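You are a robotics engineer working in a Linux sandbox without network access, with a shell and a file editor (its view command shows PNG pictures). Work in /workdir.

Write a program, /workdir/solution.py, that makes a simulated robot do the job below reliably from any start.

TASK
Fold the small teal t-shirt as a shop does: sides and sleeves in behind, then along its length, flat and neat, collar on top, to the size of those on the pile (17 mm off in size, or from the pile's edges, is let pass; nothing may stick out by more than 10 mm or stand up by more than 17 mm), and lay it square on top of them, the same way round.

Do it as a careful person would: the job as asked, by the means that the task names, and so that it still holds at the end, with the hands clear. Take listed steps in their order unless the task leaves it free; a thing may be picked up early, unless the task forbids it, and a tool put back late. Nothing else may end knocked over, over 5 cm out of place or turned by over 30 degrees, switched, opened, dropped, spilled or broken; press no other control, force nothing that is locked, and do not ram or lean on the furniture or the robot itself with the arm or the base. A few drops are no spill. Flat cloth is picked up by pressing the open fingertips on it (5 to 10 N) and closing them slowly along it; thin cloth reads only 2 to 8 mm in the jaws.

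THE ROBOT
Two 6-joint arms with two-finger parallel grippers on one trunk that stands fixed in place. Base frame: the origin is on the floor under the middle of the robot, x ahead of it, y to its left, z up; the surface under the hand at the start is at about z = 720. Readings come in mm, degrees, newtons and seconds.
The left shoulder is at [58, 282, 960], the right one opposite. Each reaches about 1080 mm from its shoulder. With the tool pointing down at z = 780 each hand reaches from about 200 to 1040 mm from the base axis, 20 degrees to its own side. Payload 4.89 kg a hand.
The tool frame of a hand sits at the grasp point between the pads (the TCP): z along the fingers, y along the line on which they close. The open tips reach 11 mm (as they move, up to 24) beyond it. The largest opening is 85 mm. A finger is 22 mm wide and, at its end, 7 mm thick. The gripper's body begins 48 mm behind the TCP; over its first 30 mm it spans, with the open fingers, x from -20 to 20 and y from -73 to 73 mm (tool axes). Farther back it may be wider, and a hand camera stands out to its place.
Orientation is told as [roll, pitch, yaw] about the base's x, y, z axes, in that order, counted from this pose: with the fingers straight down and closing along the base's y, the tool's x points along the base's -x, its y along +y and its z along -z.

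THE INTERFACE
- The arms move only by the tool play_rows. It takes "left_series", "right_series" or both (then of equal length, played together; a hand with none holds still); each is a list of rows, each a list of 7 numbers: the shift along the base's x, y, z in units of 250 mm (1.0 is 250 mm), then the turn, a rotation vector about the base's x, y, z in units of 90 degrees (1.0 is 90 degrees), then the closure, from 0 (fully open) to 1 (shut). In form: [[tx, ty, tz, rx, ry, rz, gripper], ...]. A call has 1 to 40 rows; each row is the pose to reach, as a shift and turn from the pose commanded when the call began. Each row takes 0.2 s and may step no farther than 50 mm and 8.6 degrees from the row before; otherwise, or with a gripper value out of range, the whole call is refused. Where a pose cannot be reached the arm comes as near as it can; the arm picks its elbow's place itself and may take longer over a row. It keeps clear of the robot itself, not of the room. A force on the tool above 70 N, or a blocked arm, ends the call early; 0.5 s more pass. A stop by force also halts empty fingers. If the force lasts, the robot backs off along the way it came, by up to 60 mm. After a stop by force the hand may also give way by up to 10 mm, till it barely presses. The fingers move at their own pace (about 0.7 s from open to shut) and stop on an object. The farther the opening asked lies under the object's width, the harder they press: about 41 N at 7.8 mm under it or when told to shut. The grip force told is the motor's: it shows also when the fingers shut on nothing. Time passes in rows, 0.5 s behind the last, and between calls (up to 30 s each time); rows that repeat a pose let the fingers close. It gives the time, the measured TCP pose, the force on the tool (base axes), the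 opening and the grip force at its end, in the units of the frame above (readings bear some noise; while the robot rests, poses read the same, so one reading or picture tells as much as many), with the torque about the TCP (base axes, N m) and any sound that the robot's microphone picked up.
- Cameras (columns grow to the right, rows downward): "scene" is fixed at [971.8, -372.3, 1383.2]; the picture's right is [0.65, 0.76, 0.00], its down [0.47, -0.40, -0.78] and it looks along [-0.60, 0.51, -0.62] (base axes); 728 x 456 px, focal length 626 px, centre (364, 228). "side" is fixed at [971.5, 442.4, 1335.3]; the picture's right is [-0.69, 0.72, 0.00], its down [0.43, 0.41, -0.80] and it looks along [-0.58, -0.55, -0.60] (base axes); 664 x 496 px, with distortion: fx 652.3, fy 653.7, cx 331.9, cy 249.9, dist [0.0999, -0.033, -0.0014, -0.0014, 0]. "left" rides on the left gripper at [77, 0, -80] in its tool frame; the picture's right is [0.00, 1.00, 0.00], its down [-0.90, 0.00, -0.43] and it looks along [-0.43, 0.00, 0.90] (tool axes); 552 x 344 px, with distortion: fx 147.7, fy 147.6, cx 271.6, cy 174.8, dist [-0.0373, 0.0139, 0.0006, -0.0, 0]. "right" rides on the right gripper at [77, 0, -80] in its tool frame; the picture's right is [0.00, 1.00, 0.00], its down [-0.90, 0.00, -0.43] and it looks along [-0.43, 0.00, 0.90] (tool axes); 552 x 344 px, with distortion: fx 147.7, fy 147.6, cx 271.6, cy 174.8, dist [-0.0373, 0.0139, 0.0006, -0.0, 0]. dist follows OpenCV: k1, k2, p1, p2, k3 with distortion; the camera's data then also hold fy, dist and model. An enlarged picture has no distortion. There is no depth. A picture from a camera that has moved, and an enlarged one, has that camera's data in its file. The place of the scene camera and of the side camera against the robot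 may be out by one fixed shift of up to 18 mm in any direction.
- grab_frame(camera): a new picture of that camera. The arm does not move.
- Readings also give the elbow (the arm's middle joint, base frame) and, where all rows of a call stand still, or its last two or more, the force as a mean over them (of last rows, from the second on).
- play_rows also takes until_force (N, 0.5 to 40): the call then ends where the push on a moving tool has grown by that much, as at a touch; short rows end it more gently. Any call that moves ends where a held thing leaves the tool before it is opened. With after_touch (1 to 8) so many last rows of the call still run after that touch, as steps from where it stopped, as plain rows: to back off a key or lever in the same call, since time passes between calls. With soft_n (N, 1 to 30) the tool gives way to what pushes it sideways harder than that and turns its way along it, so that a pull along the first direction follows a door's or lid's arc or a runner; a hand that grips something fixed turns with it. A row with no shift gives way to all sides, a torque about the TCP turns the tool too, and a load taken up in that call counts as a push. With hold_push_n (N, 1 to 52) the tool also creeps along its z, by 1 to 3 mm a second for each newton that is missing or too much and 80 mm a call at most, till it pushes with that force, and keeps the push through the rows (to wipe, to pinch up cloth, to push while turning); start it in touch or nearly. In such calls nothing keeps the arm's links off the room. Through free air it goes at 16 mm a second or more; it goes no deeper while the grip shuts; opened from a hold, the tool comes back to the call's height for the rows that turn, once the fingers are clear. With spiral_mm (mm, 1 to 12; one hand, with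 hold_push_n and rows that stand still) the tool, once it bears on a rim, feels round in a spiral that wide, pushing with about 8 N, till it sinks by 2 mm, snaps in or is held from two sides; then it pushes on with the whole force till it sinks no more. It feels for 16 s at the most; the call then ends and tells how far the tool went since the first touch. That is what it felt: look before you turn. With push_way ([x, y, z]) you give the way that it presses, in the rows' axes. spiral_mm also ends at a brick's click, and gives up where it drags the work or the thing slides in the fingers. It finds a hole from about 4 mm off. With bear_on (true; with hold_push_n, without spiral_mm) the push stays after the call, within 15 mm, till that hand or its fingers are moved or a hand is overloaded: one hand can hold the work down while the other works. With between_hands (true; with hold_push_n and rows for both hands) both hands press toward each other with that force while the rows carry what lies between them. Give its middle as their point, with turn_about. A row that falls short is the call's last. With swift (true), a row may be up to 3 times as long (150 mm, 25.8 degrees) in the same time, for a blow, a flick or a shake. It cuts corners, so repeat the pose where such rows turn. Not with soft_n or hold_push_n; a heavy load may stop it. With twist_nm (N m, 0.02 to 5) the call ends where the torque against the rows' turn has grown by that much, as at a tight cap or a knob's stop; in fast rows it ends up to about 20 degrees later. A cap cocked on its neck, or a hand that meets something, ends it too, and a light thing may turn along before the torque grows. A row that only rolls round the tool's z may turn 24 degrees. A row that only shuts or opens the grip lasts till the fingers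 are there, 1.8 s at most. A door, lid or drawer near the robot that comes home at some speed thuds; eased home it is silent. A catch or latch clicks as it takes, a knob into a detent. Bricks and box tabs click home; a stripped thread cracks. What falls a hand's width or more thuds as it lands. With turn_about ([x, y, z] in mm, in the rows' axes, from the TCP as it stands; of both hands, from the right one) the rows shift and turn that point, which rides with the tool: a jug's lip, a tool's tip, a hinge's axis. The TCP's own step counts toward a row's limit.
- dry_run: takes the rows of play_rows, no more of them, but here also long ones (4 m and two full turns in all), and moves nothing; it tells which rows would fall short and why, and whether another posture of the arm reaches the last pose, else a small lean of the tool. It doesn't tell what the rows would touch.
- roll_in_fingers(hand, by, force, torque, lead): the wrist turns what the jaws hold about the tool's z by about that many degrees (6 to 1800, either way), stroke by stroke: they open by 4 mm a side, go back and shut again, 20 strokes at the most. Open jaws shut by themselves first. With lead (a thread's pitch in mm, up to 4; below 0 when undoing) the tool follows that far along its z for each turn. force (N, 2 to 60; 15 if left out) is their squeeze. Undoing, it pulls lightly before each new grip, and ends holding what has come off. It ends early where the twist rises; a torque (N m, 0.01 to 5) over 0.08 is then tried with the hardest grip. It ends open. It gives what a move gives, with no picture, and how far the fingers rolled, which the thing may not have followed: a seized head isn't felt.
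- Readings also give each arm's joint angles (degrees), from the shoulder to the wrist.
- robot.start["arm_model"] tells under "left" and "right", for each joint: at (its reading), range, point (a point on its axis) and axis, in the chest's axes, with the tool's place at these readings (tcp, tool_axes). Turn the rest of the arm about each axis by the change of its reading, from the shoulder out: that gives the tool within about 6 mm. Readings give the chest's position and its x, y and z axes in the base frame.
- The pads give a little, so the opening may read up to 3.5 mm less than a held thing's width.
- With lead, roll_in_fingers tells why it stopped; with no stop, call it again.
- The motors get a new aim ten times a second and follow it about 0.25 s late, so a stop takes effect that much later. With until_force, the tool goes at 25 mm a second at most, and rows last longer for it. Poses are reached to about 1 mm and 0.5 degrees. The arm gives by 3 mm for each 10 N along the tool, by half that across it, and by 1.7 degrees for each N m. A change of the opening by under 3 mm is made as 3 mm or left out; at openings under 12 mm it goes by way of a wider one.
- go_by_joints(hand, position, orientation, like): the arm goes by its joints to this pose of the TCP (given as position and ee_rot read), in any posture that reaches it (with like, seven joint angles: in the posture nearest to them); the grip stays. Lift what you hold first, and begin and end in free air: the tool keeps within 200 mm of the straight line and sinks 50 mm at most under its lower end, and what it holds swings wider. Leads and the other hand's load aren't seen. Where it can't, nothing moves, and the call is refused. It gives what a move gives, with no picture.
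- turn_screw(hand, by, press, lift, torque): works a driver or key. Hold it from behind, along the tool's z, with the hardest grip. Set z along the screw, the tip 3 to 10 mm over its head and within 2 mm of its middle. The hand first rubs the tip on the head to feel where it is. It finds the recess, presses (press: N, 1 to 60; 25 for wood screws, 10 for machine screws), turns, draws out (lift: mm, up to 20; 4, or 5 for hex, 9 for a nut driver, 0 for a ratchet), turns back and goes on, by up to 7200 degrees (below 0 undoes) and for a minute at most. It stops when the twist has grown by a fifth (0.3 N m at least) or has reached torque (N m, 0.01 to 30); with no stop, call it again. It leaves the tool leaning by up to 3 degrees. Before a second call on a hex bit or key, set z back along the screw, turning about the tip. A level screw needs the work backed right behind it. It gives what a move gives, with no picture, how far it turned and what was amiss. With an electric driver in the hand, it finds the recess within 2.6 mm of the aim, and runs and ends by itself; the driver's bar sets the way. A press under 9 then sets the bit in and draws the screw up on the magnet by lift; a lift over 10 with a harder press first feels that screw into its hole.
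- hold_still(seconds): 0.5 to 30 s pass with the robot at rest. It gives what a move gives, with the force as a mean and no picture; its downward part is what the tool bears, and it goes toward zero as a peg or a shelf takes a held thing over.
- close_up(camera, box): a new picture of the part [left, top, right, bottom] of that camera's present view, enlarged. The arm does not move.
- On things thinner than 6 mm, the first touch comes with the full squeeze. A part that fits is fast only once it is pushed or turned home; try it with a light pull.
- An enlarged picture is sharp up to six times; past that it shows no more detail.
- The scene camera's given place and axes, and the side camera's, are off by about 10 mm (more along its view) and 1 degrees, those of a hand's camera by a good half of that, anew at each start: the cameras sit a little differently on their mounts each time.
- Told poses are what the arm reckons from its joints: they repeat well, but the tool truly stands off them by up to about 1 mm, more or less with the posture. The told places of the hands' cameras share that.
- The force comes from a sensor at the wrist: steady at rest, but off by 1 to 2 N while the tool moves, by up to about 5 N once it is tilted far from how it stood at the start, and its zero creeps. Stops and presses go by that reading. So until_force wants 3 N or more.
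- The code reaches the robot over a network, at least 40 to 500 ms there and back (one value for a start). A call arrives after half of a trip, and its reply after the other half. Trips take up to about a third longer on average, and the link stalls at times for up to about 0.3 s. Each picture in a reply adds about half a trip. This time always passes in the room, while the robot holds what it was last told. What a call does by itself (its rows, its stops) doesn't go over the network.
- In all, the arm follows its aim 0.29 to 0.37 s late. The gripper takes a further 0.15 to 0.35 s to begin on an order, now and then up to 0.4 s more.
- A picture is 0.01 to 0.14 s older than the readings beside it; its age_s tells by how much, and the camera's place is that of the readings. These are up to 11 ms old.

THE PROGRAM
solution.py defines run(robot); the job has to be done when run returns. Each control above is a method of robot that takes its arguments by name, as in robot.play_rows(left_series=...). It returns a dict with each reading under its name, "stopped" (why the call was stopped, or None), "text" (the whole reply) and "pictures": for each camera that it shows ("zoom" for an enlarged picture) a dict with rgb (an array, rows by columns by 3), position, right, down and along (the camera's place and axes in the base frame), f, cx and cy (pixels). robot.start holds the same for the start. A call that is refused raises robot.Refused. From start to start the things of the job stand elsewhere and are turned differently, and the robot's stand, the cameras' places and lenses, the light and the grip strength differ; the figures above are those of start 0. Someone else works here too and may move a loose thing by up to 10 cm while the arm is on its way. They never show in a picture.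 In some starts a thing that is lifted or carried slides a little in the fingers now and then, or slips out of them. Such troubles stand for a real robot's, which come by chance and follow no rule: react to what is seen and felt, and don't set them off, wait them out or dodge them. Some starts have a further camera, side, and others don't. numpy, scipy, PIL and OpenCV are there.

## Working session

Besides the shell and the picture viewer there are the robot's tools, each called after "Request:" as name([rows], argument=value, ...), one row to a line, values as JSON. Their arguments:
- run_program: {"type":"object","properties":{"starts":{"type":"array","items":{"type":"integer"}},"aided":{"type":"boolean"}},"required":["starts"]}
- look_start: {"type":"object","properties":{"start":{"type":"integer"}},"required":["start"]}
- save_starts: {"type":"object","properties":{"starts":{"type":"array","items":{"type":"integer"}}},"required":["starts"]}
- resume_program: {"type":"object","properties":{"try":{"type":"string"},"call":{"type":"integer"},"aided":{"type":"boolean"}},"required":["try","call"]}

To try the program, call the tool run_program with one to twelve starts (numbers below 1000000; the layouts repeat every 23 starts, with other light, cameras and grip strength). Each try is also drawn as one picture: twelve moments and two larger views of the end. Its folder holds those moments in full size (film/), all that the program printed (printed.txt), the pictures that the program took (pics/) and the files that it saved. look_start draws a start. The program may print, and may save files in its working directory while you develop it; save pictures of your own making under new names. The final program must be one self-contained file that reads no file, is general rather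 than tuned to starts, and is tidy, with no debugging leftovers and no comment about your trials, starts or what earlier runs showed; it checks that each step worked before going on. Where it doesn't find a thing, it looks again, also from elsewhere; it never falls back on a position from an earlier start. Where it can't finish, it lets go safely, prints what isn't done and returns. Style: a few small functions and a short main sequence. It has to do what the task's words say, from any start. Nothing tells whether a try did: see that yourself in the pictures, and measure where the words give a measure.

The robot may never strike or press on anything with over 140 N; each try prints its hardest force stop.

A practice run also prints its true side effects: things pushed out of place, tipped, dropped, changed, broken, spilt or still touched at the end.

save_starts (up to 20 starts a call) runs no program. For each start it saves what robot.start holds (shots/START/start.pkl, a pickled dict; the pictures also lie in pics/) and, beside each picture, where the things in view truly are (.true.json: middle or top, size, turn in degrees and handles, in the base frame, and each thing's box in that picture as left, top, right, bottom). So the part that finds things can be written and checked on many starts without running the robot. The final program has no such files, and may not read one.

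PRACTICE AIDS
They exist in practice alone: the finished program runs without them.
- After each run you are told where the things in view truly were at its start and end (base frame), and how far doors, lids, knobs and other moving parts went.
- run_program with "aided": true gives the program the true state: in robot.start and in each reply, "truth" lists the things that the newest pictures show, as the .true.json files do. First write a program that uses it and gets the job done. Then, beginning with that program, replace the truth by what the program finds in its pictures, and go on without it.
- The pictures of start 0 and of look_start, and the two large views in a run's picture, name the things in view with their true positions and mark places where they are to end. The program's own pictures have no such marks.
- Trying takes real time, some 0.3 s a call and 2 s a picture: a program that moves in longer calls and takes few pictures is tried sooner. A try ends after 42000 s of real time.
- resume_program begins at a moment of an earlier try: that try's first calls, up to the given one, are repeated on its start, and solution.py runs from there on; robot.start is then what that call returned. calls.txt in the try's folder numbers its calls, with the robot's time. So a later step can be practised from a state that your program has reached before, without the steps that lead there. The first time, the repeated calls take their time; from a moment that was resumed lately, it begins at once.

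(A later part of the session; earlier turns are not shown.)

Request:
run_program(starts=[87,110,48,50,89,59,55,61,54,57,65,47], aided=true)

```text
start 87: the program ran to its end; ended at 260 s after 105 calls; force stops 0; side effects: none; picture: runs/024_start87/film.png
truly, at the start (base frame, mm): small teal t-shirt middle [471.0, -440.0, 746.0], its own corners (two of the hem, then the upper outer ends) [[472.0, -459.0, 721.0], [510.0, -404.0, 721.0], [533.0, -369.0, 725.0], [432.0, -531.0, 721.0]], the middle of its top edge [575.0, -391.0, 721.0], 24% lying open; raised panel middle [658.0, 14.0, 729.0], turned -135.0 degrees; folded t-shirt middle [316.0, -627.0, 772.0], turned -134.0 degrees; raised panel middle [723.0, -51.0, 729.0], turned -135.0 degrees; folded t-shirt middle [318.0, -627.0, 751.0], turned -133.0 degrees; walnut peg middle [759.0, -160.0, 737.0], turned -135.0 degrees; folded t-shirt middle [316.0, -635.0, 730.0], turned -135.0 degrees; walnut peg middle [792.0, -127.0, 737.0], turned -135.0 degrees; walnut peg middle [825.0, -94.0, 737.0], turned -135.0 degrees; walnut peg middle [795.0, -195.0, 737.0], turned -135.0 degrees; peg holder middle [810.0, -145.0, 729.0], turned -135.0 degrees; walnut peg middle [827.0, -162.0, 737.0], turned -135.0 degrees; walnut peg middle [860.0, -130.0, 737.0], turned -135.0 degrees
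truly, at the end (base frame, mm): small teal t-shirt middle [476.0, -343.0, 737.0], its own corners (two of the hem, then the upper outer ends) [[656.0, -158.0, 723.0], [560.0, -347.0, 722.0], [298.0, -492.0, 736.0], [535.0, -280.0, 721.0]], the middle of its top edge [382.0, -414.0, 721.0], 27% lying open; folded t-shirt middle [319.0, -635.0, 772.0], turned -136.0 degrees; folded t-shirt middle [319.0, -634.0, 751.0], turned -135.0 degrees; walnut peg middle [825.0, -94.0, 737.0], turned -135.0 degrees; walnut peg middle [792.0, -127.0, 737.0], turned -135.0 degrees; walnut peg middle [860.0, -130.0, 737.0], turned -135.0 degrees; walnut peg middle [827.0, -162.0, 737.0], turned -135.0 degrees; walnut peg middle [759.0, -160.0, 737.0], turned -135.0 degrees; folded t-shirt middle [317.0, -643.0, 730.0], turned -138.0 degrees; peg holder middle [810.0, -145.0, 729.0], turned -135.0 degrees; walnut peg middle [795.0, -195.0, 737.0], turned -135.0 degrees; raised panel middle [723.0, -51.0, 729.0], turned -135.0 degrees; raised panel middle [658.0, 14.0, 729.0], turned -135.0 degrees

start 110: the program ran to its end; ended at 252 s after 107 calls; force stops 0; side effects: none; picture: runs/024_start110/film.png
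truly, at the start (base frame, mm): small teal t-shirt middle [471.0, -440.0, 746.0], its own corners (two of the hem, then the upper outer ends) [[472.0, -459.0, 721.0], [510.0, -404.0, 721.0], [533.0, -369.0, 725.0], [432.0, -531.0, 721.0]], the middle of its top edge [575.0, -391.0, 721.0], 24% lying open; folded t-shirt middle [316.0, -627.0, 772.0], turned -134.0 degrees; folded t-shirt middle [318.0, -627.0, 751.0], turned -133.0 degrees; folded t-shirt middle [316.0, -635.0, 730.0], turned -135.0 degrees
truly, at the end (base frame, mm): small teal t-shirt middle [525.0, -285.0, 737.0], its own corners (two of the hem, then the upper outer ends) [[488.0, -358.0, 721.0], [366.0, -482.0, 727.0], [454.0, -361.0, 721.0], [692.0, -127.0, 729.0]], the middle of its top edge [602.0, -212.0, 721.0], 28% lying open; folded t-shirt middle [316.0, -627.0, 772.0], turned -134.0 degrees; folded t-shirt middle [318.0, -627.0, 751.0], turned -133.0 degrees; walnut peg middle [825.0, -94.0, 737.0], turned -135.0 degrees; walnut peg middle [792.0, -127.0, 737.0], turned -135.0 degrees; walnut peg middle [860.0, -130.0, 737.0], turned -135.0 degrees; walnut peg middle [827.0, -162.0, 737.0], turned -135.0 degrees; folded t-shirt middle [316.0, -635.0, 730.0], turned -135.0 degrees; walnut peg middle [759.0, -160.0, 737.0], turned -135.0 degrees; peg holder middle [810.0, -145.0, 729.0], turned -135.0 degrees; walnut peg middle [795.0, -195.0, 737.0], turned -135.0 degrees; raised panel middle [723.0, -51.0, 729.0], turned -135.0 degrees; raised panel middle [658.0, 14.0, 729.0], turned -135.0 degrees

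start 48: the program ran to its end; ended at 306 s after 139 calls; force stops 0; side effects: none; picture: runs/024_start48/film.png
truly, at the start (base frame, mm): small teal t-shirt middle [647.0, 36.0, 746.0], its own corners (two of the hem, then the upper outer ends) [[662.0, 24.0, 721.0], [649.0, 90.0, 721.0], [641.0, 131.0, 725.0], [685.0, -55.0, 721.0]], the middle of its top edge [686.0, 145.0, 721.0], 24% lying open; folded t-shirt middle [594.0, -243.0, 772.0], turned -88.0 degrees; walnut peg middle [650.0, 474.0, 737.0], turned -90.0 degrees; folded t-shirt middle [595.0, -241.0, 751.0], turned -87.0 degrees; walnut peg middle [700.0, 474.0, 737.0], turned -90.0 degrees; walnut peg middle [650.0, 520.0, 737.0], turned -90.0 degrees; raised panel middle [547.0, 525.0, 729.0], turned -90.0 degrees; folded t-shirt middle [601.0, -248.0, 730.0], turned -89.0 degrees; walnut peg middle [700.0, 520.0, 737.0], turned -90.0 degrees; peg holder middle [675.0, 520.0, 729.0], turned -90.0 degrees; raised panel middle [455.0, 525.0, 729.0], turned -90.0 degrees; walnut peg middle [650.0, 566.0, 737.0], turned -90.0 degrees; walnut peg middle [700.0, 566.0, 737.0], turned -90.0 degrees
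truly, at the end (base frame, mm): small teal t-shirt middle [585.0, -239.0, 794.0], its own corners (two of the hem, then the upper outer ends) [[684.0, -197.0, 787.0], [696.0, -281.0, 787.0], [623.0, -199.0, 792.0], [628.0, -229.0, 801.0]], the middle of its top edge [696.0, -229.0, 784.0], 28% lying open; folded t-shirt middle [594.0, -243.0, 772.0], turned -88.0 degrees; folded t-shirt middle [595.0, -241.0, 751.0], turned -87.0 degrees; walnut peg middle [650.0, 520.0, 737.0], turned -90.0 degrees; walnut peg middle [650.0, 474.0, 737.0], turned -90.0 degrees; walnut peg middle [700.0, 520.0, 737.0], turned -90.0 degrees; walnut peg middle [700.0, 566.0, 737.0], turned -90.0 degrees; folded t-shirt middle [601.0, -248.0, 730.0], turned -89.0 degrees; walnut peg middle [700.0, 474.0, 737.0], turned -90.0 degrees; peg holder middle [675.0, 520.0, 729.0], turned -90.0 degrees; raised panel middle [547.0, 525.0, 729.0], turned -90.0 degrees; raised panel middle [455.0, 525.0, 729.0], turned -90.0 degrees

start 50: the program ran to its end; ended at 276 s after 136 calls; force stops 0; side effects: none; picture: runs/024_start50/film.png
truly, at the start (base frame, mm): small teal t-shirt middle [733.0, -87.0, 746.0], its own corners (two of the hem, then the upper outer ends) [[749.0, -97.0, 721.0], [727.0, -34.0, 721.0], [712.0, 6.0, 725.0], [784.0, -172.0, 721.0]], the middle of its top edge [755.0, 26.0, 721.0], 24% lying open; folded t-shirt middle [757.0, -342.0, 772.0], turned -96.0 degrees; folded t-shirt middle [755.0, -346.0, 751.0], turned -95.0 degrees; raised panel middle [605.0, 375.0, 729.0], turned -90.0 degrees; folded t-shirt middle [761.0, -354.0, 730.0], turned -97.0 degrees; raised panel middle [697.0, 375.0, 729.0], turned -90.0 degrees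; walnut peg middle [800.0, 324.0, 737.0], turned -90.0 degrees
truly, at the end (base frame, mm): small teal t-shirt middle [748.0, -348.0, 795.0], its own corners (two of the hem, then the upper outer ends) [[869.0, -314.0, 791.0], [835.0, -399.0, 797.0], [802.0, -382.0, 800.0], [780.0, -369.0, 803.0]], the middle of its top edge [854.0, -361.0, 785.0], 27% lying open; folded t-shirt middle [757.0, -342.0, 772.0], turned -96.0 degrees; folded t-shirt middle [755.0, -346.0, 751.0], turned -95.0 degrees; walnut peg middle [800.0, 416.0, 737.0], turned -90.0 degrees; walnut peg middle [800.0, 370.0, 737.0], turned -90.0 degrees; walnut peg middle [850.0, 416.0, 737.0], turned -90.0 degrees; folded t-shirt middle [761.0, -354.0, 730.0], turned -97.0 degrees; walnut peg middle [850.0, 370.0, 737.0], turned -90.0 degrees; walnut peg middle [800.0, 324.0, 737.0], turned -90.0 degrees; peg holder middle [825.0, 370.0, 729.0], turned -90.0 degrees; walnut peg middle [850.0, 324.0, 737.0], turned -90.0 degrees; raised panel middle [697.0, 375.0, 729.0], turned -90.0 degrees; raised panel middle [605.0, 375.0, 729.0], turned -90.0 degrees

start 89: the program ran to its end; ended at 297 s after 142 calls; force stops 0; side effects: none; picture: runs/024_start89/film.png
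truly, at the start (base frame, mm): small teal t-shirt middle [731.0, 65.0, 746.0], its own corners (two of the hem, then the upper outer ends) [[750.0, 61.0, 721.0], [708.0, 113.0, 721.0], [682.0, 146.0, 725.0], [807.0, 1.0, 721.0]], the middle of its top edge [715.0, 179.0, 721.0], 24% lying open; folded t-shirt middle [767.0, -172.0, 772.0], turned -102.0 degrees; folded t-shirt middle [764.0, -179.0, 751.0], turned -101.0 degrees; raised panel middle [605.0, 525.0, 729.0], turned -90.0 degrees; folded t-shirt middle [769.0, -184.0, 730.0], turned -103.0 degrees; raised panel middle [697.0, 525.0, 729.0], turned -90.0 degrees; walnut peg middle [800.0, 474.0, 737.0], turned -90.0 degrees; walnut peg middle [800.0, 520.0, 737.0], turned -90.0 degrees; walnut peg middle [800.0, 566.0, 737.0], turned -90.0 degrees; walnut peg middle [850.0, 474.0, 737.0], turned -90.0 degrees; peg holder middle [825.0, 520.0, 729.0], turned -90.0 degrees; walnut peg middle [850.0, 520.0, 737.0], turned -90.0 degrees; walnut peg middle [850.0, 566.0, 737.0], turned -90.0 degrees
truly, at the end (base frame, mm): small teal t-shirt middle [757.0, -182.0, 796.0], its own corners (two of the hem, then the upper outer ends) [[819.0, -153.0, 787.0], [792.0, -211.0, 784.0], [827.0, -234.0, 783.0], [835.0, -178.0, 785.0]], the middle of its top edge [882.0, -205.0, 772.0], 30% lying open; folded t-shirt middle [767.0, -172.0, 772.0], turned -102.0 degrees; folded t-shirt middle [764.0, -179.0, 751.0], turned -101.0 degrees; walnut peg middle [800.0, 566.0, 737.0], turned -90.0 degrees; walnut peg middle [800.0, 520.0, 737.0], turned -90.0 degrees; walnut peg middle [850.0, 566.0, 737.0], turned -90.0 degrees; folded t-shirt middle [769.0, -184.0, 730.0], turned -103.0 degrees; walnut peg middle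 [850.0, 520.0, 737.0], turned -90.0 degrees; walnut peg middle [800.0, 474.0, 737.0], turned -90.0 degrees; peg holder middle [825.0, 520.0, 729.0], turned -90.0 degrees; walnut peg middle [850.0, 474.0, 737.0], turned -90.0 degrees; raised panel middle [697.0, 525.0, 729.0], turned -90.0 degrees; raised panel middle [605.0, 525.0, 729.0], turned -90.0 degrees

start 59: the program ran to its end; ended at 238 s after 96 calls; force stops 0; side effects: none; picture: runs/024_start59/film.png
truly, at the start (base frame, mm): small teal t-shirt middle [784.0, 91.0, 746.0], its own corners (two of the hem, then the upper outer ends) [[801.0, 82.0, 721.0], [775.0, 144.0, 721.0], [758.0, 182.0, 725.0], [840.0, 9.0, 721.0]], the middle of its top edge [799.0, 205.0, 721.0], 24% lying open; folded t-shirt middle [807.0, -228.0, 772.0], turned -59.0 degrees; folded t-shirt middle [805.0, -233.0, 751.0], turned -58.0 degrees; folded t-shirt middle [814.0, -235.0, 730.0], turned -61.0 degrees; raised panel middle [655.0, 525.0, 729.0], turned -90.0 degrees; raised panel middle [747.0, 525.0, 729.0], turned -90.0 degrees
truly, at the end (base frame, mm): small teal t-shirt middle [872.0, 169.0, 730.0], its own corners (two of the hem, then the upper outer ends) [[809.0, 105.0, 744.0], [756.0, 317.0, 724.0], [745.0, 228.0, 739.0], [1030.0, -34.0, 730.0]], the middle of its top edge [793.0, 65.0, 722.0], 50% lying open; folded t-shirt middle [807.0, -228.0, 772.0], turned -59.0 degrees; folded t-shirt middle [805.0, -233.0, 751.0], turned -58.0 degrees; walnut peg middle [850.0, 566.0, 737.0], turned -90.0 degrees; walnut peg middle [850.0, 520.0, 737.0], turned -90.0 degrees; walnut peg middle [900.0, 566.0, 737.0], turned -90.0 degrees; walnut peg middle [900.0, 520.0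, 737.0], turned -90.0 degrees; folded t-shirt middle [814.0, -235.0, 730.0], turned -61.0 degrees; walnut peg middle [850.0, 474.0, 737.0], turned -90.0 degrees; peg holder middle [875.0, 520.0, 729.0], turned -90.0 degrees; walnut peg middle [900.0, 474.0, 737.0], turned -90.0 degrees; raised panel middle [747.0, 525.0, 729.0], turned -90.0 degrees; raised panel middle [655.0, 525.0, 729.0], turned -90.0 degrees

start 55: the program ran to its end; ended at 48 s after 27 calls; force stops 0; side effects: none; picture: runs/024_start55/film.png
truly, at the start (base frame, mm): small teal t-shirt middle [805.0, 252.0, 746.0], its own corners (two of the hem, then the upper outer ends) [[819.0, 239.0, 721.0], [811.0, 306.0, 721.0], [805.0, 347.0, 725.0], [836.0, 158.0, 721.0]], the middle of its top edge [851.0, 358.0, 721.0], 24% lying open; folded t-shirt middle [824.0, -130.0, 772.0], turned -79.0 degrees; folded t-shirt middle [824.0, -125.0, 751.0], turned -78.0 degrees; folded t-shirt middle [831.0, -130.0, 730.0], turned -81.0 degrees; walnut peg middle [800.0, 574.0, 737.0], turned -90.0 degrees; raised panel middle [605.0, 625.0, 729.0], turned -90.0 degrees; raised panel middle [697.0, 625.0, 729.0], turned -90.0 degrees; walnut peg middle [850.0, 574.0, 737.0], turned -90.0 degrees; walnut peg middle [800.0, 620.0, 737.0], turned -90.0 degrees
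truly, at the end (base frame, mm): small teal t-shirt middle [805.0, 252.0, 746.0], its own corners (two of the hem, then the upper outer ends) [[819.0, 239.0, 721.0], [811.0, 306.0, 721.0], [805.0, 347.0, 725.0], [836.0, 158.0, 721.0]], the middle of its top edge [851.0, 358.0, 721.0], 24% lying open; walnut peg middle [800.0, 666.0, 737.0], turned -90.0 degrees; walnut peg middle [800.0, 620.0, 737.0], turned -90.0 degrees; walnut peg middle [850.0, 620.0, 737.0], turned -90.0 degrees; walnut peg middle [800.0, 574.0, 737.0], turned -90.0 degrees; peg holder middle [825.0, 620.0, 729.0], turned -90.0 degrees; raised panel middle [697.0, 625.0, 729.0], turned -90.0 degrees; walnut peg middle [850.0, 574.0, 737.0], turned -90.0 degrees; raised panel middle [605.0, 625.0, 729.0], turned -90.0 degrees

start 61: the program ran to its end; ended at 332 s after 151 calls; force stops 0; side effects: none; picture: runs/024_start61/film.png
truly, at the start (base frame, mm): small teal t-shirt middle [719.0, 147.0, 746.0], its own corners (two of the hem, then the upper outer ends) [[738.0, 148.0, 721.0], [683.0, 187.0, 721.0], [649.0, 211.0, 725.0], [810.0, 107.0, 721.0]], the middle of its top edge [672.0, 252.0, 721.0], 24% lying open; folded t-shirt middle [707.0, -79.0, 772.0], turned -57.0 degrees; folded t-shirt middle [704.0, -84.0, 751.0], turned -56.0 degrees; folded t-shirt middle [713.0, -86.0, 730.0], turned -59.0 degrees; raised panel middle [505.0, 625.0, 729.0], turned -90.0 degrees; raised panel middle [597.0, 625.0, 729.0], turned -90.0 degrees; walnut peg middle [700.0, 574.0, 737.0], turned -90.0 degrees; walnut peg middle [700.0, 620.0, 737.0], turned -90.0 degrees; walnut peg middle [750.0, 574.0, 737.0], turned -90.0 degrees; peg holder middle [725.0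, 620.0, 729.0], turned -90.0 degrees; walnut peg middle [700.0, 666.0, 737.0], turned -90.0 degrees; walnut peg middle [750.0, 620.0, 737.0], turned -90.0 degrees; walnut peg middle [750.0, 666.0, 737.0], turned -90.0 degrees
truly, at the end (base frame, mm): small teal t-shirt middle [681.0, -56.0, 793.0], its own corners (two of the hem, then the upper outer ends) [[711.0, -4.0, 791.0], [784.0, -68.0, 787.0], [779.0, -35.0, 783.0], [751.0, -66.0, 801.0]], the middle of its top edge [780.0, 20.0, 784.0], 30% lying open; folded t-shirt middle [709.0, -41.0, 772.0], turned -63.0 degrees; folded t-shirt middle [707.0, -47.0, 751.0], turned -62.0 degrees; walnut peg middle [700.0, 666.0, 737.0], turned -90.0 degrees; walnut peg middle [700.0, 620.0, 737.0], turned -90.0 degrees; walnut peg middle [750.0, 666.0, 737.0], turned -90.0 degrees; walnut peg middle [750.0, 620.0, 737.0], turned -90.0 degrees; folded t-shirt middle [715.0, -49.0, 730.0], turned -64.0 degrees; walnut peg middle [700.0, 574.0, 737.0], turned -90.0 degrees; peg holder middle [725.0, 620.0, 729.0], turned -90.0 degrees; walnut peg middle [750.0, 574.0, 737.0], turned -90.0 degrees; raised panel middle [597.0, 625.0, 729.0], turned -90.0 degrees; raised panel middle [505.0, 625.0, 729.0], turned -90.0 degrees

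start 54: the program ran to its end; ended at 331 s after 140 calls; force stops 0; side effects: none; picture: runs/024_start54/film.png
truly, at the start (base frame, mm): small teal t-shirt middle [676.0, 181.0, 746.0], its own corners (two of the hem, then the upper outer ends) [[693.0, 174.0, 721.0], [661.0, 232.0, 721.0], [640.0, 269.0, 725.0], [740.0, 105.0, 721.0]], the middle of its top edge [679.0, 296.0, 721.0], 24% lying open; walnut peg middle [650.0, 524.0, 737.0], turned -90.0 degrees; walnut peg middle [700.0, 524.0, 737.0], turned -90.0 degrees; walnut peg middle [650.0, 570.0, 737.0], turned -90.0 degrees; folded t-shirt middle [686.0, -173.0, 772.0], turned -84.0 degrees; walnut peg middle [700.0, 570.0, 737.0], turned -90.0 degrees; peg holder middle [675.0, 570.0, 729.0], turned -90.0 degrees; folded t-shirt middle [687.0, -168.0, 751.0], turned -83.0 degrees; raised panel middle [547.0, 575.0, 729.0], turned -90.0 degrees; walnut peg middle [650.0, 616.0, 737.0], turned -90.0 degrees; walnut peg middle [700.0, 616.0, 737.0], turned -90.0 degrees; folded t-shirt middle [694.0, -175.0, 730.0], turned -86.0 degrees; raised panel middle [455.0, 575.0, 729.0], turned -90.0 degrees
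truly, at the end (base frame, mm): small teal t-shirt middle [684.0, -171.0, 795.0], its own corners (two of the hem, then the upper outer ends) [[787.0, -106.0, 784.0], [778.0, -194.0, 789.0], [738.0, -168.0, 792.0], [741.0, -200.0, 804.0]], the middle of its top edge [796.0, -164.0, 784.0], 27% lying open; folded t-shirt middle [686.0, -173.0, 772.0], turned -84.0 degrees; folded t-shirt middle [687.0, -168.0, 751.0], turned -83.0 degrees; walnut peg middle [650.0, 616.0, 737.0], turned -90.0 degrees; walnut peg middle [650.0, 570.0, 737.0], turned -90.0 degrees; walnut peg middle [700.0, 616.0, 737.0], turned -90.0 degrees; walnut peg middle [700.0, 570.0, 737.0], turned -90.0 degrees; walnut peg middle [650.0, 524.0, 737.0], turned -90.0 degrees; folded t-shirt middle [694.0, -175.0, 730.0], turned -86.0 degrees; peg holder middle [675.0, 570.0, 729.0], turned -90.0 degrees; walnut peg middle [700.0, 524.0, 737.0], turned -90.0 degrees; raised panel middle [547.0, 575.0, 729.0], turned -90.0 degrees; raised panel middle [455.0, 575.0, 729.0], turned -90.0 degrees

start 57: the program ran to its end; ended at 368 s after 145 calls; force stops 0; side effects: none; picture: runs/024_start57/film.png
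truly, at the start (base frame, mm): small teal t-shirt middle [598.0, -149.0, 746.0], its own corners (two of the hem, then the upper outer ends) [[612.0, -162.0, 721.0], [604.0, -95.0, 721.0], [599.0, -54.0, 725.0], [628.0, -243.0, 721.0]], the middle of its top edge [645.0, -43.0, 721.0], 24% lying open; folded t-shirt middle [663.0, -503.0, 772.0], turned -95.0 degrees; folded t-shirt middle [662.0, -506.0, 751.0], turned -94.0 degrees; folded t-shirt middle [667.0, -514.0, 730.0], turned -97.0 degrees; walnut peg middle [600.0, 224.0, 737.0], turned -90.0 degrees; walnut peg middle [650.0, 224.0, 737.0], turned -90.0 degrees; walnut peg middle [600.0, 270.0, 737.0], turned -90.0 degrees; walnut peg middle [650.0, 270.0, 737.0], turned -90.0 degrees; raised panel middle [497.0, 275.0, 729.0], turned -90.0 degrees; peg holder middle [625.0, 270.0, 729.0], turned -90.0 degrees; walnut peg middle [600.0, 316.0, 737.0], turned -90.0 degrees; walnut peg middle [650.0, 316.0, 737.0], turned -90.0 degrees; raised panel middle [405.0, 275.0, 729.0], turned -90.0 degrees
truly, at the end (base frame, mm): small teal t-shirt middle [633.0, -477.0, 795.0], its own corners (two of the hem, then the upper outer ends) [[719.0, -429.0, 786.0], [710.0, -510.0, 792.0], [697.0, -521.0, 799.0], [689.0, -455.0, 802.0]], the middle of its top edge [745.0, -496.0, 784.0], 29% lying open; folded t-shirt middle [642.0, -470.0, 772.0], turned -95.0 degrees; folded t-shirt middle [640.0, -473.0, 751.0], turned -94.0 degrees; walnut peg middle [600.0, 316.0, 737.0], turned -90.0 degrees; walnut peg middle [600.0, 270.0, 737.0], turned -90.0 degrees; walnut peg middle [650.0, 316.0, 737.0], turned -90.0 degrees; walnut peg middle [650.0, 270.0, 737.0], turned -90.0 degrees; folded t-shirt middle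 [646.0, -481.0, 730.0], turned -96.0 degrees; walnut peg middle [600.0, 224.0, 737.0], turned -90.0 degrees; peg holder middle [625.0, 270.0, 729.0], turned -90.0 degrees; walnut peg middle [650.0, 224.0, 737.0], turned -90.0 degrees; raised panel middle [497.0, 275.0, 729.0], turned -90.0 degrees; raised panel middle [405.0, 275.0, 729.0], turned -90.0 degrees

start 65: the program ran to its end; ended at 300 s after 145 calls; force stops 0; side effects: none; picture: runs/024_start65/film.png
truly, at the start (base frame, mm): small teal t-shirt middle [643.0, -96.0, 746.0], its own corners (two of the hem, then the upper outer ends) [[660.0, -102.0, 721.0], [625.0, -45.0, 721.0], [603.0, -10.0, 725.0], [710.0, -168.0, 721.0]], the middle of its top edge [640.0, 19.0, 721.0], 24% lying open; folded t-shirt middle [757.0, -414.0, 772.0], turned -93.0 degrees; folded t-shirt middle [756.0, -416.0, 751.0], turned -92.0 degrees; folded t-shirt middle [762.0, -424.0, 730.0], turned -95.0 degrees; walnut peg middle [700.0, 324.0, 737.0], turned -90.0 degrees; raised panel middle [597.0, 375.0, 729.0], turned -90.0 degrees; raised panel middle [505.0, 375.0, 729.0], turned -90.0 degrees; walnut peg middle [700.0, 370.0, 737.0], turned -90.0 degrees; walnut peg middle [750.0, 324.0, 737.0], turned -90.0 degrees; peg holder middle [725.0, 370.0, 729.0], turned -90.0 degrees; walnut peg middle [750.0, 370.0, 737.0], turned -90.0 degrees; walnut peg middle [700.0, 416.0, 737.0], turned -90.0 degrees; walnut peg middle [750.0, 416.0, 737.0], turned -90.0 degrees
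truly, at the end (base frame, mm): small teal t-shirt middle [727.0, -383.0, 793.0], its own corners (two of the hem, then the upper outer ends) [[835.0, -317.0, 789.0], [820.0, -439.0, 788.0], [786.0, -422.0, 791.0], [788.0, -350.0, 788.0]], the middle of its top edge [836.0, -391.0, 784.0], 29% lying open; folded t-shirt middle [731.0, -383.0, 772.0], turned -93.0 degrees; folded t-shirt middle [730.0, -385.0, 751.0], turned -92.0 degrees; walnut peg middle [700.0, 370.0, 737.0], turned -90.0 degrees; walnut peg middle [700.0, 416.0, 737.0], turned -90.0 degrees; walnut peg middle [700.0, 324.0, 737.0], turned -90.0 degrees; walnut peg middle [750.0, 370.0, 737.0], turned -90.0 degrees; walnut peg middle [750.0, 416.0, 737.0], turned -90.0 degrees; folded t-shirt middle [736.0, -393.0, 730.0], turned -95.0 degrees; walnut peg middle [750.0, 324.0, 737.0], turned -90.0 degrees; peg holder middle [725.0, 370.0, 729.0], turned -90.0 degrees; raised panel middle [597.0, 375.0, 729.0], turned -90.0 degrees; raised panel middle [505.0, 375.0, 729.0], turned -90.0 degrees

start 47: the program ran to its end; ended at 287 s after 139 calls; force stops 0; side effects: none; picture: runs/024_start47/film.png
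truly, at the start (base frame, mm): small teal t-shirt middle [669.0, -50.0, 746.0], its own corners (two of the hem, then the upper outer ends) [[687.0, -54.0, 721.0], [645.0, -2.0, 721.0], [618.0, 31.0, 725.0], [744.0, -113.0, 721.0]], the middle of its top edge [652.0, 64.0, 721.0], 24% lying open; folded t-shirt middle [555.0, -304.0, 772.0], turned -93.0 degrees; folded t-shirt middle [553.0, -306.0, 751.0], turned -92.0 degrees; folded t-shirt middle [559.0, -314.0, 730.0], turned -95.0 degrees; walnut peg middle [650.0, 374.0, 737.0], turned -90.0 degrees; walnut peg middle [700.0, 374.0, 737.0], turned -90.0 degrees; walnut peg middle [650.0, 420.0, 737.0], turned -90.0 degrees; walnut peg middle [700.0, 420.0, 737.0], turned -90.0 degrees; peg holder middle [675.0, 420.0, 729.0], turned -90.0 degrees; walnut peg middle [650.0, 466.0, 737.0], turned -90.0 degrees; walnut peg middle [700.0, 466.0, 737.0], turned -90.0 degrees; raised panel middle [547.0, 425.0, 729.0], turned -90.0 degrees; raised panel middle [455.0, 425.0, 729.0], turned -90.0 degrees
truly, at the end (base frame, mm): small teal t-shirt middle [542.0, -307.0, 795.0], its own corners (two of the hem, then the upper outer ends) [[630.0, -287.0, 787.0], [626.0, -346.0, 798.0], [610.0, -327.0, 800.0], [594.0, -314.0, 802.0]], the middle of its top edge [653.0, -317.0, 784.0], 28% lying open; folded t-shirt middle [555.0, -304.0, 772.0], turned -93.0 degrees; folded t-shirt middle [553.0, -306.0, 751.0], turned -92.0 degrees; walnut peg middle [650.0, 466.0, 737.0], turned -90.0 degrees; walnut peg middle [650.0, 420.0, 737.0], turned -90.0 degrees; walnut peg middle [700.0, 466.0, 737.0], turned -90.0 degrees; walnut peg middle [700.0, 420.0, 737.0], turned -90.0 degrees; walnut peg middle [650.0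, 374.0, 737.0], turned -90.0 degrees; folded t-shirt middle [559.0, -314.0, 730.0], turned -95.0 degrees; peg holder middle [675.0, 420.0, 729.0], turned -90.0 degrees; walnut peg middle [700.0, 374.0, 737.0], turned -90.0 degrees; raised panel middle [547.0, 425.0, 729.0], turned -90.0 degrees; raised panel middle [455.0, 425.0, 729.0], turned -90.0 degrees
```

```bash
cd /workdir/dev && python3 end.py 024; for s in 87 110 59 55 89; do echo == $s; grep -E "PRINT|Traceback|Error|hem_place|survey" ../runs/024_start$s/log.txt; done
```

```text
s47  size 231 x 200 | near   2 far   0 left   0 right  10 | L [-6 -2 -2  0  0] R [-6  0  6 10 10] shoulders 103 106 hem (79 19)(77 -39) neck (103 -9) top 34
s48  size 233 x 201 | near  -2 far   6 left   8 right   4 | L [ 4  4  4  8 10] R [-4 -4 -2  2  4] shoulders 108 111 hem (95 41)(103 -42) neck (106 9) top 32
s50  size 228 x 191 | near  -2 far   2 left  -4 right   6 | L [-4 -6 -4 -2 -4] R [-4 -2  2  6  6] shoulders 107 106 hem (114 39)(87 -48) neck (103 -8) top 35
s54  size 224 x 197 | near -10 far   6 left  10 right  -2 | L [-2 -2  0  6 10] R [-14 -14  -8  -4   0] shoulders 112 107 hem (113 54)(93 -31) neck (114 -4) top 35
55 no end ['PRINT Not done: the pile was not found']
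s57  size 226 x 195 | near  -4 far   0 left  -4 right  10 | L [-16  -8  -6  -2  -8] R [-2  2  6 10 10] shoulders 105 109 hem (78 49)(75 -32) neck (109 -15) top 34
59 no end ['PRINT Beginning anew: the cloth could not be pinched', 'PRINT Not done: an arm was stopped while carrying the shirt']
s61  size 257 x 196 | near  28 far   0 left  11 right  -4 | L [-4  2  8 12  4] R [-10  -6  -4  -4  -6] shoulders  97 101 hem (23 33)(58 -57) neck (95 21) top 31
s65  size 227 x 205 | near  -6 far   4 left  12 right   4 | L [ 0  4  8 12 12] R [-4  0  2  4  4] shoulders 106 110 hem (103 72)(94 -50) neck (108 -1) top 29
87 no end ['PRINT Beginning anew: the shirt does not lie flat', 'PRINT Not done: an arm was stopped while carrying the shirt']
s89  size 236 x 193 | near  -0 far   8 left  -6 right  10 | L [-16 -14 -14 -12  -6] R [ 8  6  8 10 10] shoulders 117 119 hem (52 29)(37 -32) neck (124 -9) top 36
110 no end ['PRINT Beginning anew: the shirt does not lie flat', 'PRINT Not done: an arm was stopped while carrying the shirt']
== 87
1 [9s t=2.7] survey>look_around l[197 215 385 0 4 -1] F[-0.1 -0.1 -0.8] w85.2 r[197 -216 385 0 0 0] F[0.5 0.1 0.5] w85.2  
2 close_up left survey>look_around
3 close_up right survey>look_around
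4 [26s t=6.8] survey>look_around l[257 190 330 -75 10 -2] F[0.2 0.5 0.1] w85.2 r[257 -190 330 75 0 0] F[0.1 -0.3 0.2] w85.2  
5 close_up left survey>look_around
6 close_up right survey>look_around
7 [42s t=10.5] survey>look_around l[258 231 260 0 14 0] F[0.3 0.7 -0.2] w85.2 r[256 -230 260 0 14 0] F[0.5 0.1 0.5] w85.2  
8 close_up left survey>look_around
9 close_up right survey>look_around
10 [59s t=14.3] survey>look_around l[257 250 340 65 10 -1] F[0.4 -0.1 -0.9] w85.2 r[257 -250 340 -65 0 0] F[-0.2 -0.4 -0.5] w85.2  
11 close_up left survey>look_around
12 close_up right survey>look_around
13 [106s t=24.1] survey>look_at_pile>view_from>approach l[250 385 300 0 7 0] F[0.1 0.1 -0.2] w85.2 r[279 -208 380 0 0 0] F[-0.4 -0.3 -0.1] w85.2  
14 close_up right survey>look_at_pile>view_from
15 [119s t=27.2] survey>view_from>approach l[250 385 300 0 7 0] F[0.4 0.0 0.0] w85.2 r[280 -78 350 0 0 0] F[0.0 -0.6 0.2] w85.2  
16 close_up right survey>view_from
17 [137s t=31.1] survey>look_at_pile>view_from>approach l[250 384 300 0 7 0] F[0.1 -0.1 -0.4] w85.2 r[280 -208 380 0 0 0] F[0.4 -0.1 0.2] w85.2  
18 close_up right survey>look_at_pile>view_from
   = survey (([ 257., -100.]), Box(centre=([ 279.57, -348.18]), axis=([1.  , 0.02]), length=(226.76421591788633), width=(184.14333157560634)), (62.77438619578563))
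   = hem_place (360, 0)
PRINT Beginning anew: the shirt does not lie flat
   = hem_place (360, 0)
PRINT Not done: an arm was stopped while carrying the shirt
== 110
1 [9s t=2.8] survey>look_around l[207 215 385 0 8 -1] F[-0.8 0.0 0.3] w85.1 r[207 -215 384 0 0 0] F[0.0 -0.9 0.0] w85.1  
2 close_up left survey>look_around
3 close_up right survey>look_around
4 [27s t=7.2] survey>look_around l[267 190 330 -75 14 -2] F[-0.9 0.7 0.8] w85.1 r[267 -190 330 75 0 0] F[-0.6 0.0 0.1] w85.1  
5 close_up left survey>look_around
6 close_up right survey>look_around
7 [43s t=10.9] survey>look_around l[267 230 260 0 14 0] F[-0.8 0.4 0.9] w85.1 r[267 -230 260 0 14 0] F[0.6 0.7 0.2] w85.1  
8 close_up left survey>look_around
9 close_up right survey>look_around
10 [59s t=15.0] survey>look_around l[267 250 340 65 14 -1] F[-0.7 0.5 1.1] w85.1 r[267 -250 340 -65 0 0] F[-0.1 -0.6 0.2] w85.1  
11 close_up left survey>look_around
12 close_up right survey>look_around
13 [95s t=24.0] survey>look_at_pile>view_from>approach l[250 385 300 0 8 1] F[-0.2 -0.1 0.6] w85.1 r[281 -200 380 0 0 0] F[0.2 -0.1 0.3] w85.1  
14 close_up right survey>look_at_pile>view_from
15 [106s t=27.0] survey>view_from>approach l[250 385 300 0 8 0] F[-0.3 -0.1 0.5] w85.1 r[283 -71 350 0 0 0] F[-0.6 -0.8 0.5] w85.1  
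16 close_up right survey>view_from
17 [124s t=31.1] survey>look_at_pile>view_from>approach l[250 385 300 0 8 1] F[-0.2 0.1 1.0] w85.1 r[283 -201 380 0 0 0] F[0.9 -0.4 0.2] w85.1  
18 close_up right survey>look_at_pile>view_from
   = survey (([ 267., -112.]), Box(centre=([ 281.31, -352.61]), axis=([1.  , 0.03]), length=(226.58638846953696), width=(184.23889638002618)), (59.72642168159891))
   = hem_place (360, 0)
PRINT Beginning anew: the shirt does not lie flat
   = hem_place (360, 0)
PRINT Not done: an arm was stopped while carrying the shirt
== 59
1 [8s t=2.3] survey>look_around l[123 215 385 0 0 0] F[-0.1 -0.2 -0.1] w85.1 r[122 -215 385 0 0 0] F[0.1 -0.1 -0.1] w85.1  
2 close_up left survey>look_around
3 close_up right survey>look_around
4 [24s t=6.1] survey>look_around l[183 190 330 -75 0 0] F[-0.1 1.0 0.4] w85.1 r[183 -190 330 75 0 0] F[-0.2 0.0 0.5] w85.1  
5 close_up left survey>look_around
6 close_up right survey>look_around
7 [44s t=10.1] survey>look_around l[183 230 260 0 14 0] F[0.5 -0.3 0.3] w85.1 r[183 -230 261 0 14 0] F[-0.5 -0.2 -0.2] w85.1  
8 close_up left survey>look_around
9 close_up right survey>look_around
10 [59s t=13.7] survey>look_around l[183 250 340 65 0 0] F[0.6 0.5 0.6] w85.1 r[183 -250 340 -65 0 0] F[0.1 0.0 -0.2] w85.1  
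11 close_up left survey>look_around
12 close_up right survey>look_around
13 [105s t=23.4] survey>look_at_pile>view_from>approach l[250 385 299 0 0 0] F[0.0 0.3 0.9] w85.1 r[224 -288 381 0 0 0] F[-0.2 0.3 -0.3] w85.1  
14 close_up right survey>look_at_pile>view_from
15 [117s t=26.2] survey>view_from>approach l[250 385 299 0 0 0] F[-0.1 0.2 0.8] w85.1 r[225 -157 351 0 0 0] F[-0.2 -0.2 0.1] w85.1  
16 close_up right survey>view_from
17 [132s t=30.0] survey>look_at_pile>view_from>approach l[251 385 299 0 0 0] F[0.4 0.0 1.1] w85.1 r[225 -288 380 0 0 0] F[0.0 0.0 -0.2] w85.1  
18 close_up right survey>look_at_pile>view_from
   = survey (([183., -86.]), Box(centre=([ 224.38, -413.67]), axis=([0.85, 0.52]), length=(228.16279702258367), width=(187.67186293596313)), (61.826739112655986))
   = hem_place (380, -70)
PRINT Beginning anew: the cloth could not be pinched
   = hem_place (380, -70)
PRINT Not done: an arm was stopped while carrying the shirt
== 55
1 [9s t=2.5] survey>look_around l[205 215 385 0 0 0] F[-0.2 0.0 0.2] w85.1 r[205 -215 384 0 2 2] F[0.0 0.6 -0.4] w85.1  
2 close_up left survey>look_around
3 close_up right survey>look_around
4 [30s t=7.2] survey>look_around l[265 190 330 -75 0 0] F[-0.5 -0.1 -0.1] w85.1 r[265 -190 330 75 8 6] F[0.4 0.4 0.5] w85.1  
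5 close_up left survey>look_around
6 close_up right survey>look_around
7 [47s t=11.4] survey>look_around l[265 230 260 0 14 0] F[-0.4 -0.5 0.8] w85.1 r[265 -230 260 0 14 0] F[0.6 1.2 0.4] w85.1  
8 close_up left survey>look_around
9 close_up right survey>look_around
10 [63s t=15.4] survey>look_around l[265 250 340 65 0 0] F[0.6 0.3 0.3] w85.1 r[265 -250 340 -65 3 2] F[0.4 0.3 -0.1] w85.1  
11 close_up left survey>look_around
12 close_up right survey>look_around
13 [110s t=27.0] survey>look_at_pile>view_from>approach l[250 385 300 0 0 0] F[0.2 -0.8 0.7] w85.1 r[269 108 380 0 46 50] F[2.9 1.1 0.9] w85.1  
14 close_up right survey>look_at_pile>view_from
15 [128s t=32.1] survey>look_at_pile>view_from>approach l[250 385 301 0 0 0] F[-0.1 -0.9 0.4] w85.1 r[178 158 380 0 35 45] F[1.7 0.6 -0.2] w85.1  
16 close_up right survey>look_at_pile>view_from
17 [144s t=35.6] survey>view_from>approach l[250 385 300 0 30 -37] F[-1.0 -0.6 1.8] w85.1 r[177 156 379 0 73 35] F[3.1 1.2 1.5] w85.1  ['right hand out of reach, approached as far as the arm can: row 7 (row 7: joint 3 at its end (1 is at the shoulder); short by 4.0 mm and 8.0 degrees)']
18 close_up right survey>view_from
19 [161s t=38.9] survey>look_at_pile>view_from>approach l[250 384 300 0 31 -44] F[-0.9 -0.8 2.2] w85.1 r[177 156 380 1 74 35] F[2.9 0.7 1.2] w85.1  ['right hand out of reach, approached as far as the arm can: row 1 (row 1: joint 3 at its end (1 is at the shoulder); short by 2.0 mm and 5.0 degrees)']
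20 close_up right survey>look_at_pile>view_from
21 [172s t=41.1] survey>look_at_pile>view_from>approach l[250 385 300 0 33 -50] F[-1.8 -0.7 2.1] w85.1 r[177 154 379 0 74 34] F[3.6 1.1 1.2] w85.1  ['right hand out of reach, approached as far as the arm can: row 1 (row 1: joint 3 at its end (1 is at the shoulder); short by 2.0 mm and 5.0 degrees)']
22 close_up right survey>look_at_pile>view_from
23 [182s t=43.3] survey>look_at_pile>view_from>approach l[250 385 300 0 35 -57] F[-2.1 -0.5 2.2] w85.1 r[176 153 380 1 74 34] F[2.8 0.7 1.3] w85.1  ['right hand out of reach, approached as far as the arm can: row 1 (row 1: joint 3 at its end (1 is at the shoulder); short by 2.0 mm and 5.0 degrees)']
24 close_up right survey>look_at_pile>view_from
25 [195s t=45.5] survey>look_at_pile>view_from>approach l[250 385 300 0 36 -65] F[-2.3 -0.6 3.2] w85.1 r[176 152 379 1 75 34] F[2.5 0.9 1.7] w85.1  ['right hand out of reach, approached as far as the arm can: row 1 (row 1: joint 3 at its end (1 is at the shoulder); short by 2.0 mm and 5.0 degrees)']
26 close_up right survey>look_at_pile>view_from
PRINT Not done: the pile was not found
== 89
1 [7s t=2.0] survey>look_around l[129 215 384 0 0 0] F[-0.5 0.0 0.1] w85.2 r[129 -215 385 0 0 0] F[-0.4 0.4 0.0] w85.2  
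2 close_up left survey>look_around
3 close_up right survey>look_around
4 [21s t=5.3] survey>look_around l[189 190 330 -75 0 0] F[-0.2 0.2 0.1] w85.2 r[189 -190 330 75 0 0] F[-0.3 0.4 0.3] w85.2  
5 close_up left survey>look_around
6 close_up right survey>look_around
7 [35s t=8.7] survey>look_around l[189 230 260 0 14 0] F[0.4 -0.2 0.2] w85.2 r[189 -230 261 0 14 0] F[0.5 0.1 0.1] w85.2  
8 close_up left survey>look_around
9 close_up right survey>look_around
10 [48s t=11.7] survey>look_around l[188 250 340 65 0 0] F[0.1 0.4 0.1] w85.2 r[189 -250 340 -65 0 0] F[0.1 0.4 -0.1] w85.2  
11 close_up left survey>look_around
12 close_up right survey>look_around
13 [86s t=20.4] survey>look_at_pile>view_from>approach l[250 385 300 0 0 0] F[-0.3 0.0 0.7] w85.2 r[231 -196 380 0 0 0] F[0.0 0.2 0.0] w85.2  
14 close_up right survey>look_at_pile>view_from
15 [96s t=22.9] survey>view_from>approach l[250 385 300 0 0 0] F[0.1 -0.2 0.3] w85.2 r[233 -67 350 0 0 0] F[-0.2 0.1 0.0] w85.2  
16 close_up right survey>view_from
17 [110s t=26.3] survey>look_at_pile>view_from>approach l[250 384 300 0 0 0] F[-0.1 0.0 0.5] w85.2 r[233 -197 380 0 0 0] F[-0.2 0.6 0.0] w85.2  
18 close_up right survey>look_at_pile>view_from
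   = survey (([ 189., -116.]), Box(centre=([ 232.08, -352.62]), axis=([ 0.98, -0.2 ]), length=(226.4733727919184), width=(186.11228943100713)), (65.07034402721591))
   = hem_place (390, 0)
```

```bash
cd /workdir/dev && cat ../runs/024_start55/log.txt | cut -c1-220 | head -30; ls ../runs/024_start55/pics | head -60; cat lg.sh
```

```text
KEY (626, 379, 1054, 559, -43, 994) {}
FRAME [[0.0, 0.0, 720.0], 0.0, {"left": [0.0, 0.0, 0.0, 0.0, 0.0, 0.0], "right": [0.0, 0.0, 0.0, 0.0, 0.0, 0.0]}]
FRAME [[527.5, 270.9, 720.0], -0.5, {"left": [0.0, 0.0, 0.0, 0.0, 0.0, 0.0], "right": [0.0, 0.0, 0.0, 0.0, 0.0, 0.0]}]
1 [9s t=2.5] survey>look_around l[205 215 385 0 0 0] F[-0.2 0.0 0.2] w85.1 r[205 -215 384 0 2 2] F[0.0 0.6 -0.4] w85.1  
      T [[292, -29, 1], [283, 38, 1], [277, 79, 5], [310, -110, 1]] neck [323, 90, 1] open 0.24 top 793.0
2 close_up left survey>look_around
3 close_up right survey>look_around
4 [30s t=7.2] survey>look_around l[265 190 330 -75 0 0] F[-0.5 -0.1 -0.1] w85.1 r[265 -190 330 75 8 6] F[0.4 0.4 0.5] w85.1  
5 close_up left survey>look_around
6 close_up right survey>look_around
7 [47s t=11.4] survey>look_around l[265 230 260 0 14 0] F[-0.4 -0.5 0.8] w85.1 r[265 -230 260 0 14 0] F[0.6 1.2 0.4] w85.1  
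8 close_up left survey>look_around
9 close_up right survey>look_around
10 [63s t=15.4] survey>look_around l[265 250 340 65 0 0] F[0.6 0.3 0.3] w85.1 r[265 -250 340 -65 3 2] F[0.4 0.3 -0.1] w85.1  
11 close_up left survey>look_around
12 close_up right survey>look_around
FRAME [[531.4, 268.6, 720.0], 0.0, {"left": [-1.79, -1.08, -11.52, -0.24, -0.12, 0.67], "right": [8.01, 2.24, 7.19, 0.48, -0.27, 0.76]}]
13 [110s t=27.0] survey>look_at_pile>view_from>approach l[250 385 300 0 0 0] F[0.2 -0.8 0.7] w85.1 r[269 108 380 0 46 50] F[2.9 1.1 0.9] w85.1  
      T [[288, -30, 1], [280, 37, 1], [274, 78, 5], [305, -111, 1]] neck [320, 89, 1] open 0.24 top 793.0
14 close_up right survey>look_at_pile>view_from
15 [128s t=32.1] survey>look_at_pile>view_from>approach l[250 385 301 0 0 0] F[-0.1 -0.9 0.4] w85.1 r[178 158 380 0 35 45] F[1.7 0.6 -0.2] w85.1  
16 close_up right survey>look_at_pile>view_from
   = look_at_pile Box(centre=([241., 529.]), axis=([ 0., -1.]), length=(226.0), width=(154.0))
   = table_end 45.0
17 [144s t=35.6] survey>view_from>approach l[250 385 300 0 30 -37] F[-1.0 -0.6 1.8] w85.1 r[177 156 379 0 73 35] F[3.1 1.2 1.5] w85.1  ['right hand out of reach, approached as far as the arm can: row 7 (row 7: joint 3 at
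18 close_up right survey>view_from
   = pile_height 677.7923325792087
19 [161s t=38.9] survey>look_at_pile>view_from>approach l[250 384 300 0 31 -44] F[-0.9 -0.8 2.2] w85.1 r[177 156 380 1 74 35] F[2.9 0.7 1.2] w85.1  ['right hand out of reach, approached as far as the arm can: row 1 (row 
20 close_up right survey>look_at_pile>view_from
21 [172s t=41.1] survey>look_at_pile>view_from>approach l[250 385 300 0 33 -50] F[-1.8 -0.7 2.1] w85.1 r[177 154 379 0 74 34] F[3.6 1.1 1.2] w85.1  ['right hand out of reach, approached as far as the arm can: row 1 (row 
000_left.json
000_left.png
000_right.json
000_right.png
000_scene.json
000_scene.png
000_side.json
000_side.png
002_zoom.json
002_zoom.png
003_zoom.json
003_zoom.png
006_zoom.json
006_zoom.png
007_zoom.json
007_zoom.png
009_zoom.json
009_zoom.png
010_zoom.json
010_zoom.png
013_zoom.json
013_zoom.png
014_zoom.json
014_zoom.png
017_zoom.json
017_zoom.png
020_zoom.json
020_zoom.png
022_zoom.json
022_zoom.png
025_zoom.json
025_zoom.png
027_zoom.json
027_zoom.png
029_zoom.json
029_zoom.png
032_zoom.json
032_zoom.png
#!/bin/bash
f=/workdir/runs/$1/log.txt; [ -f $f ] || f=$(ls /workdir/runs/$1*/log.txt|head -1)
sed 's/\[\[//;s/\]\]//;s/, / /g;s/np.float64//g' $f | grep -v -e close_up -e seen_closely -e KEY -e FRAME -e grab_frame -e 'view_from' -e ' dry ' | cut -c1-170
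```

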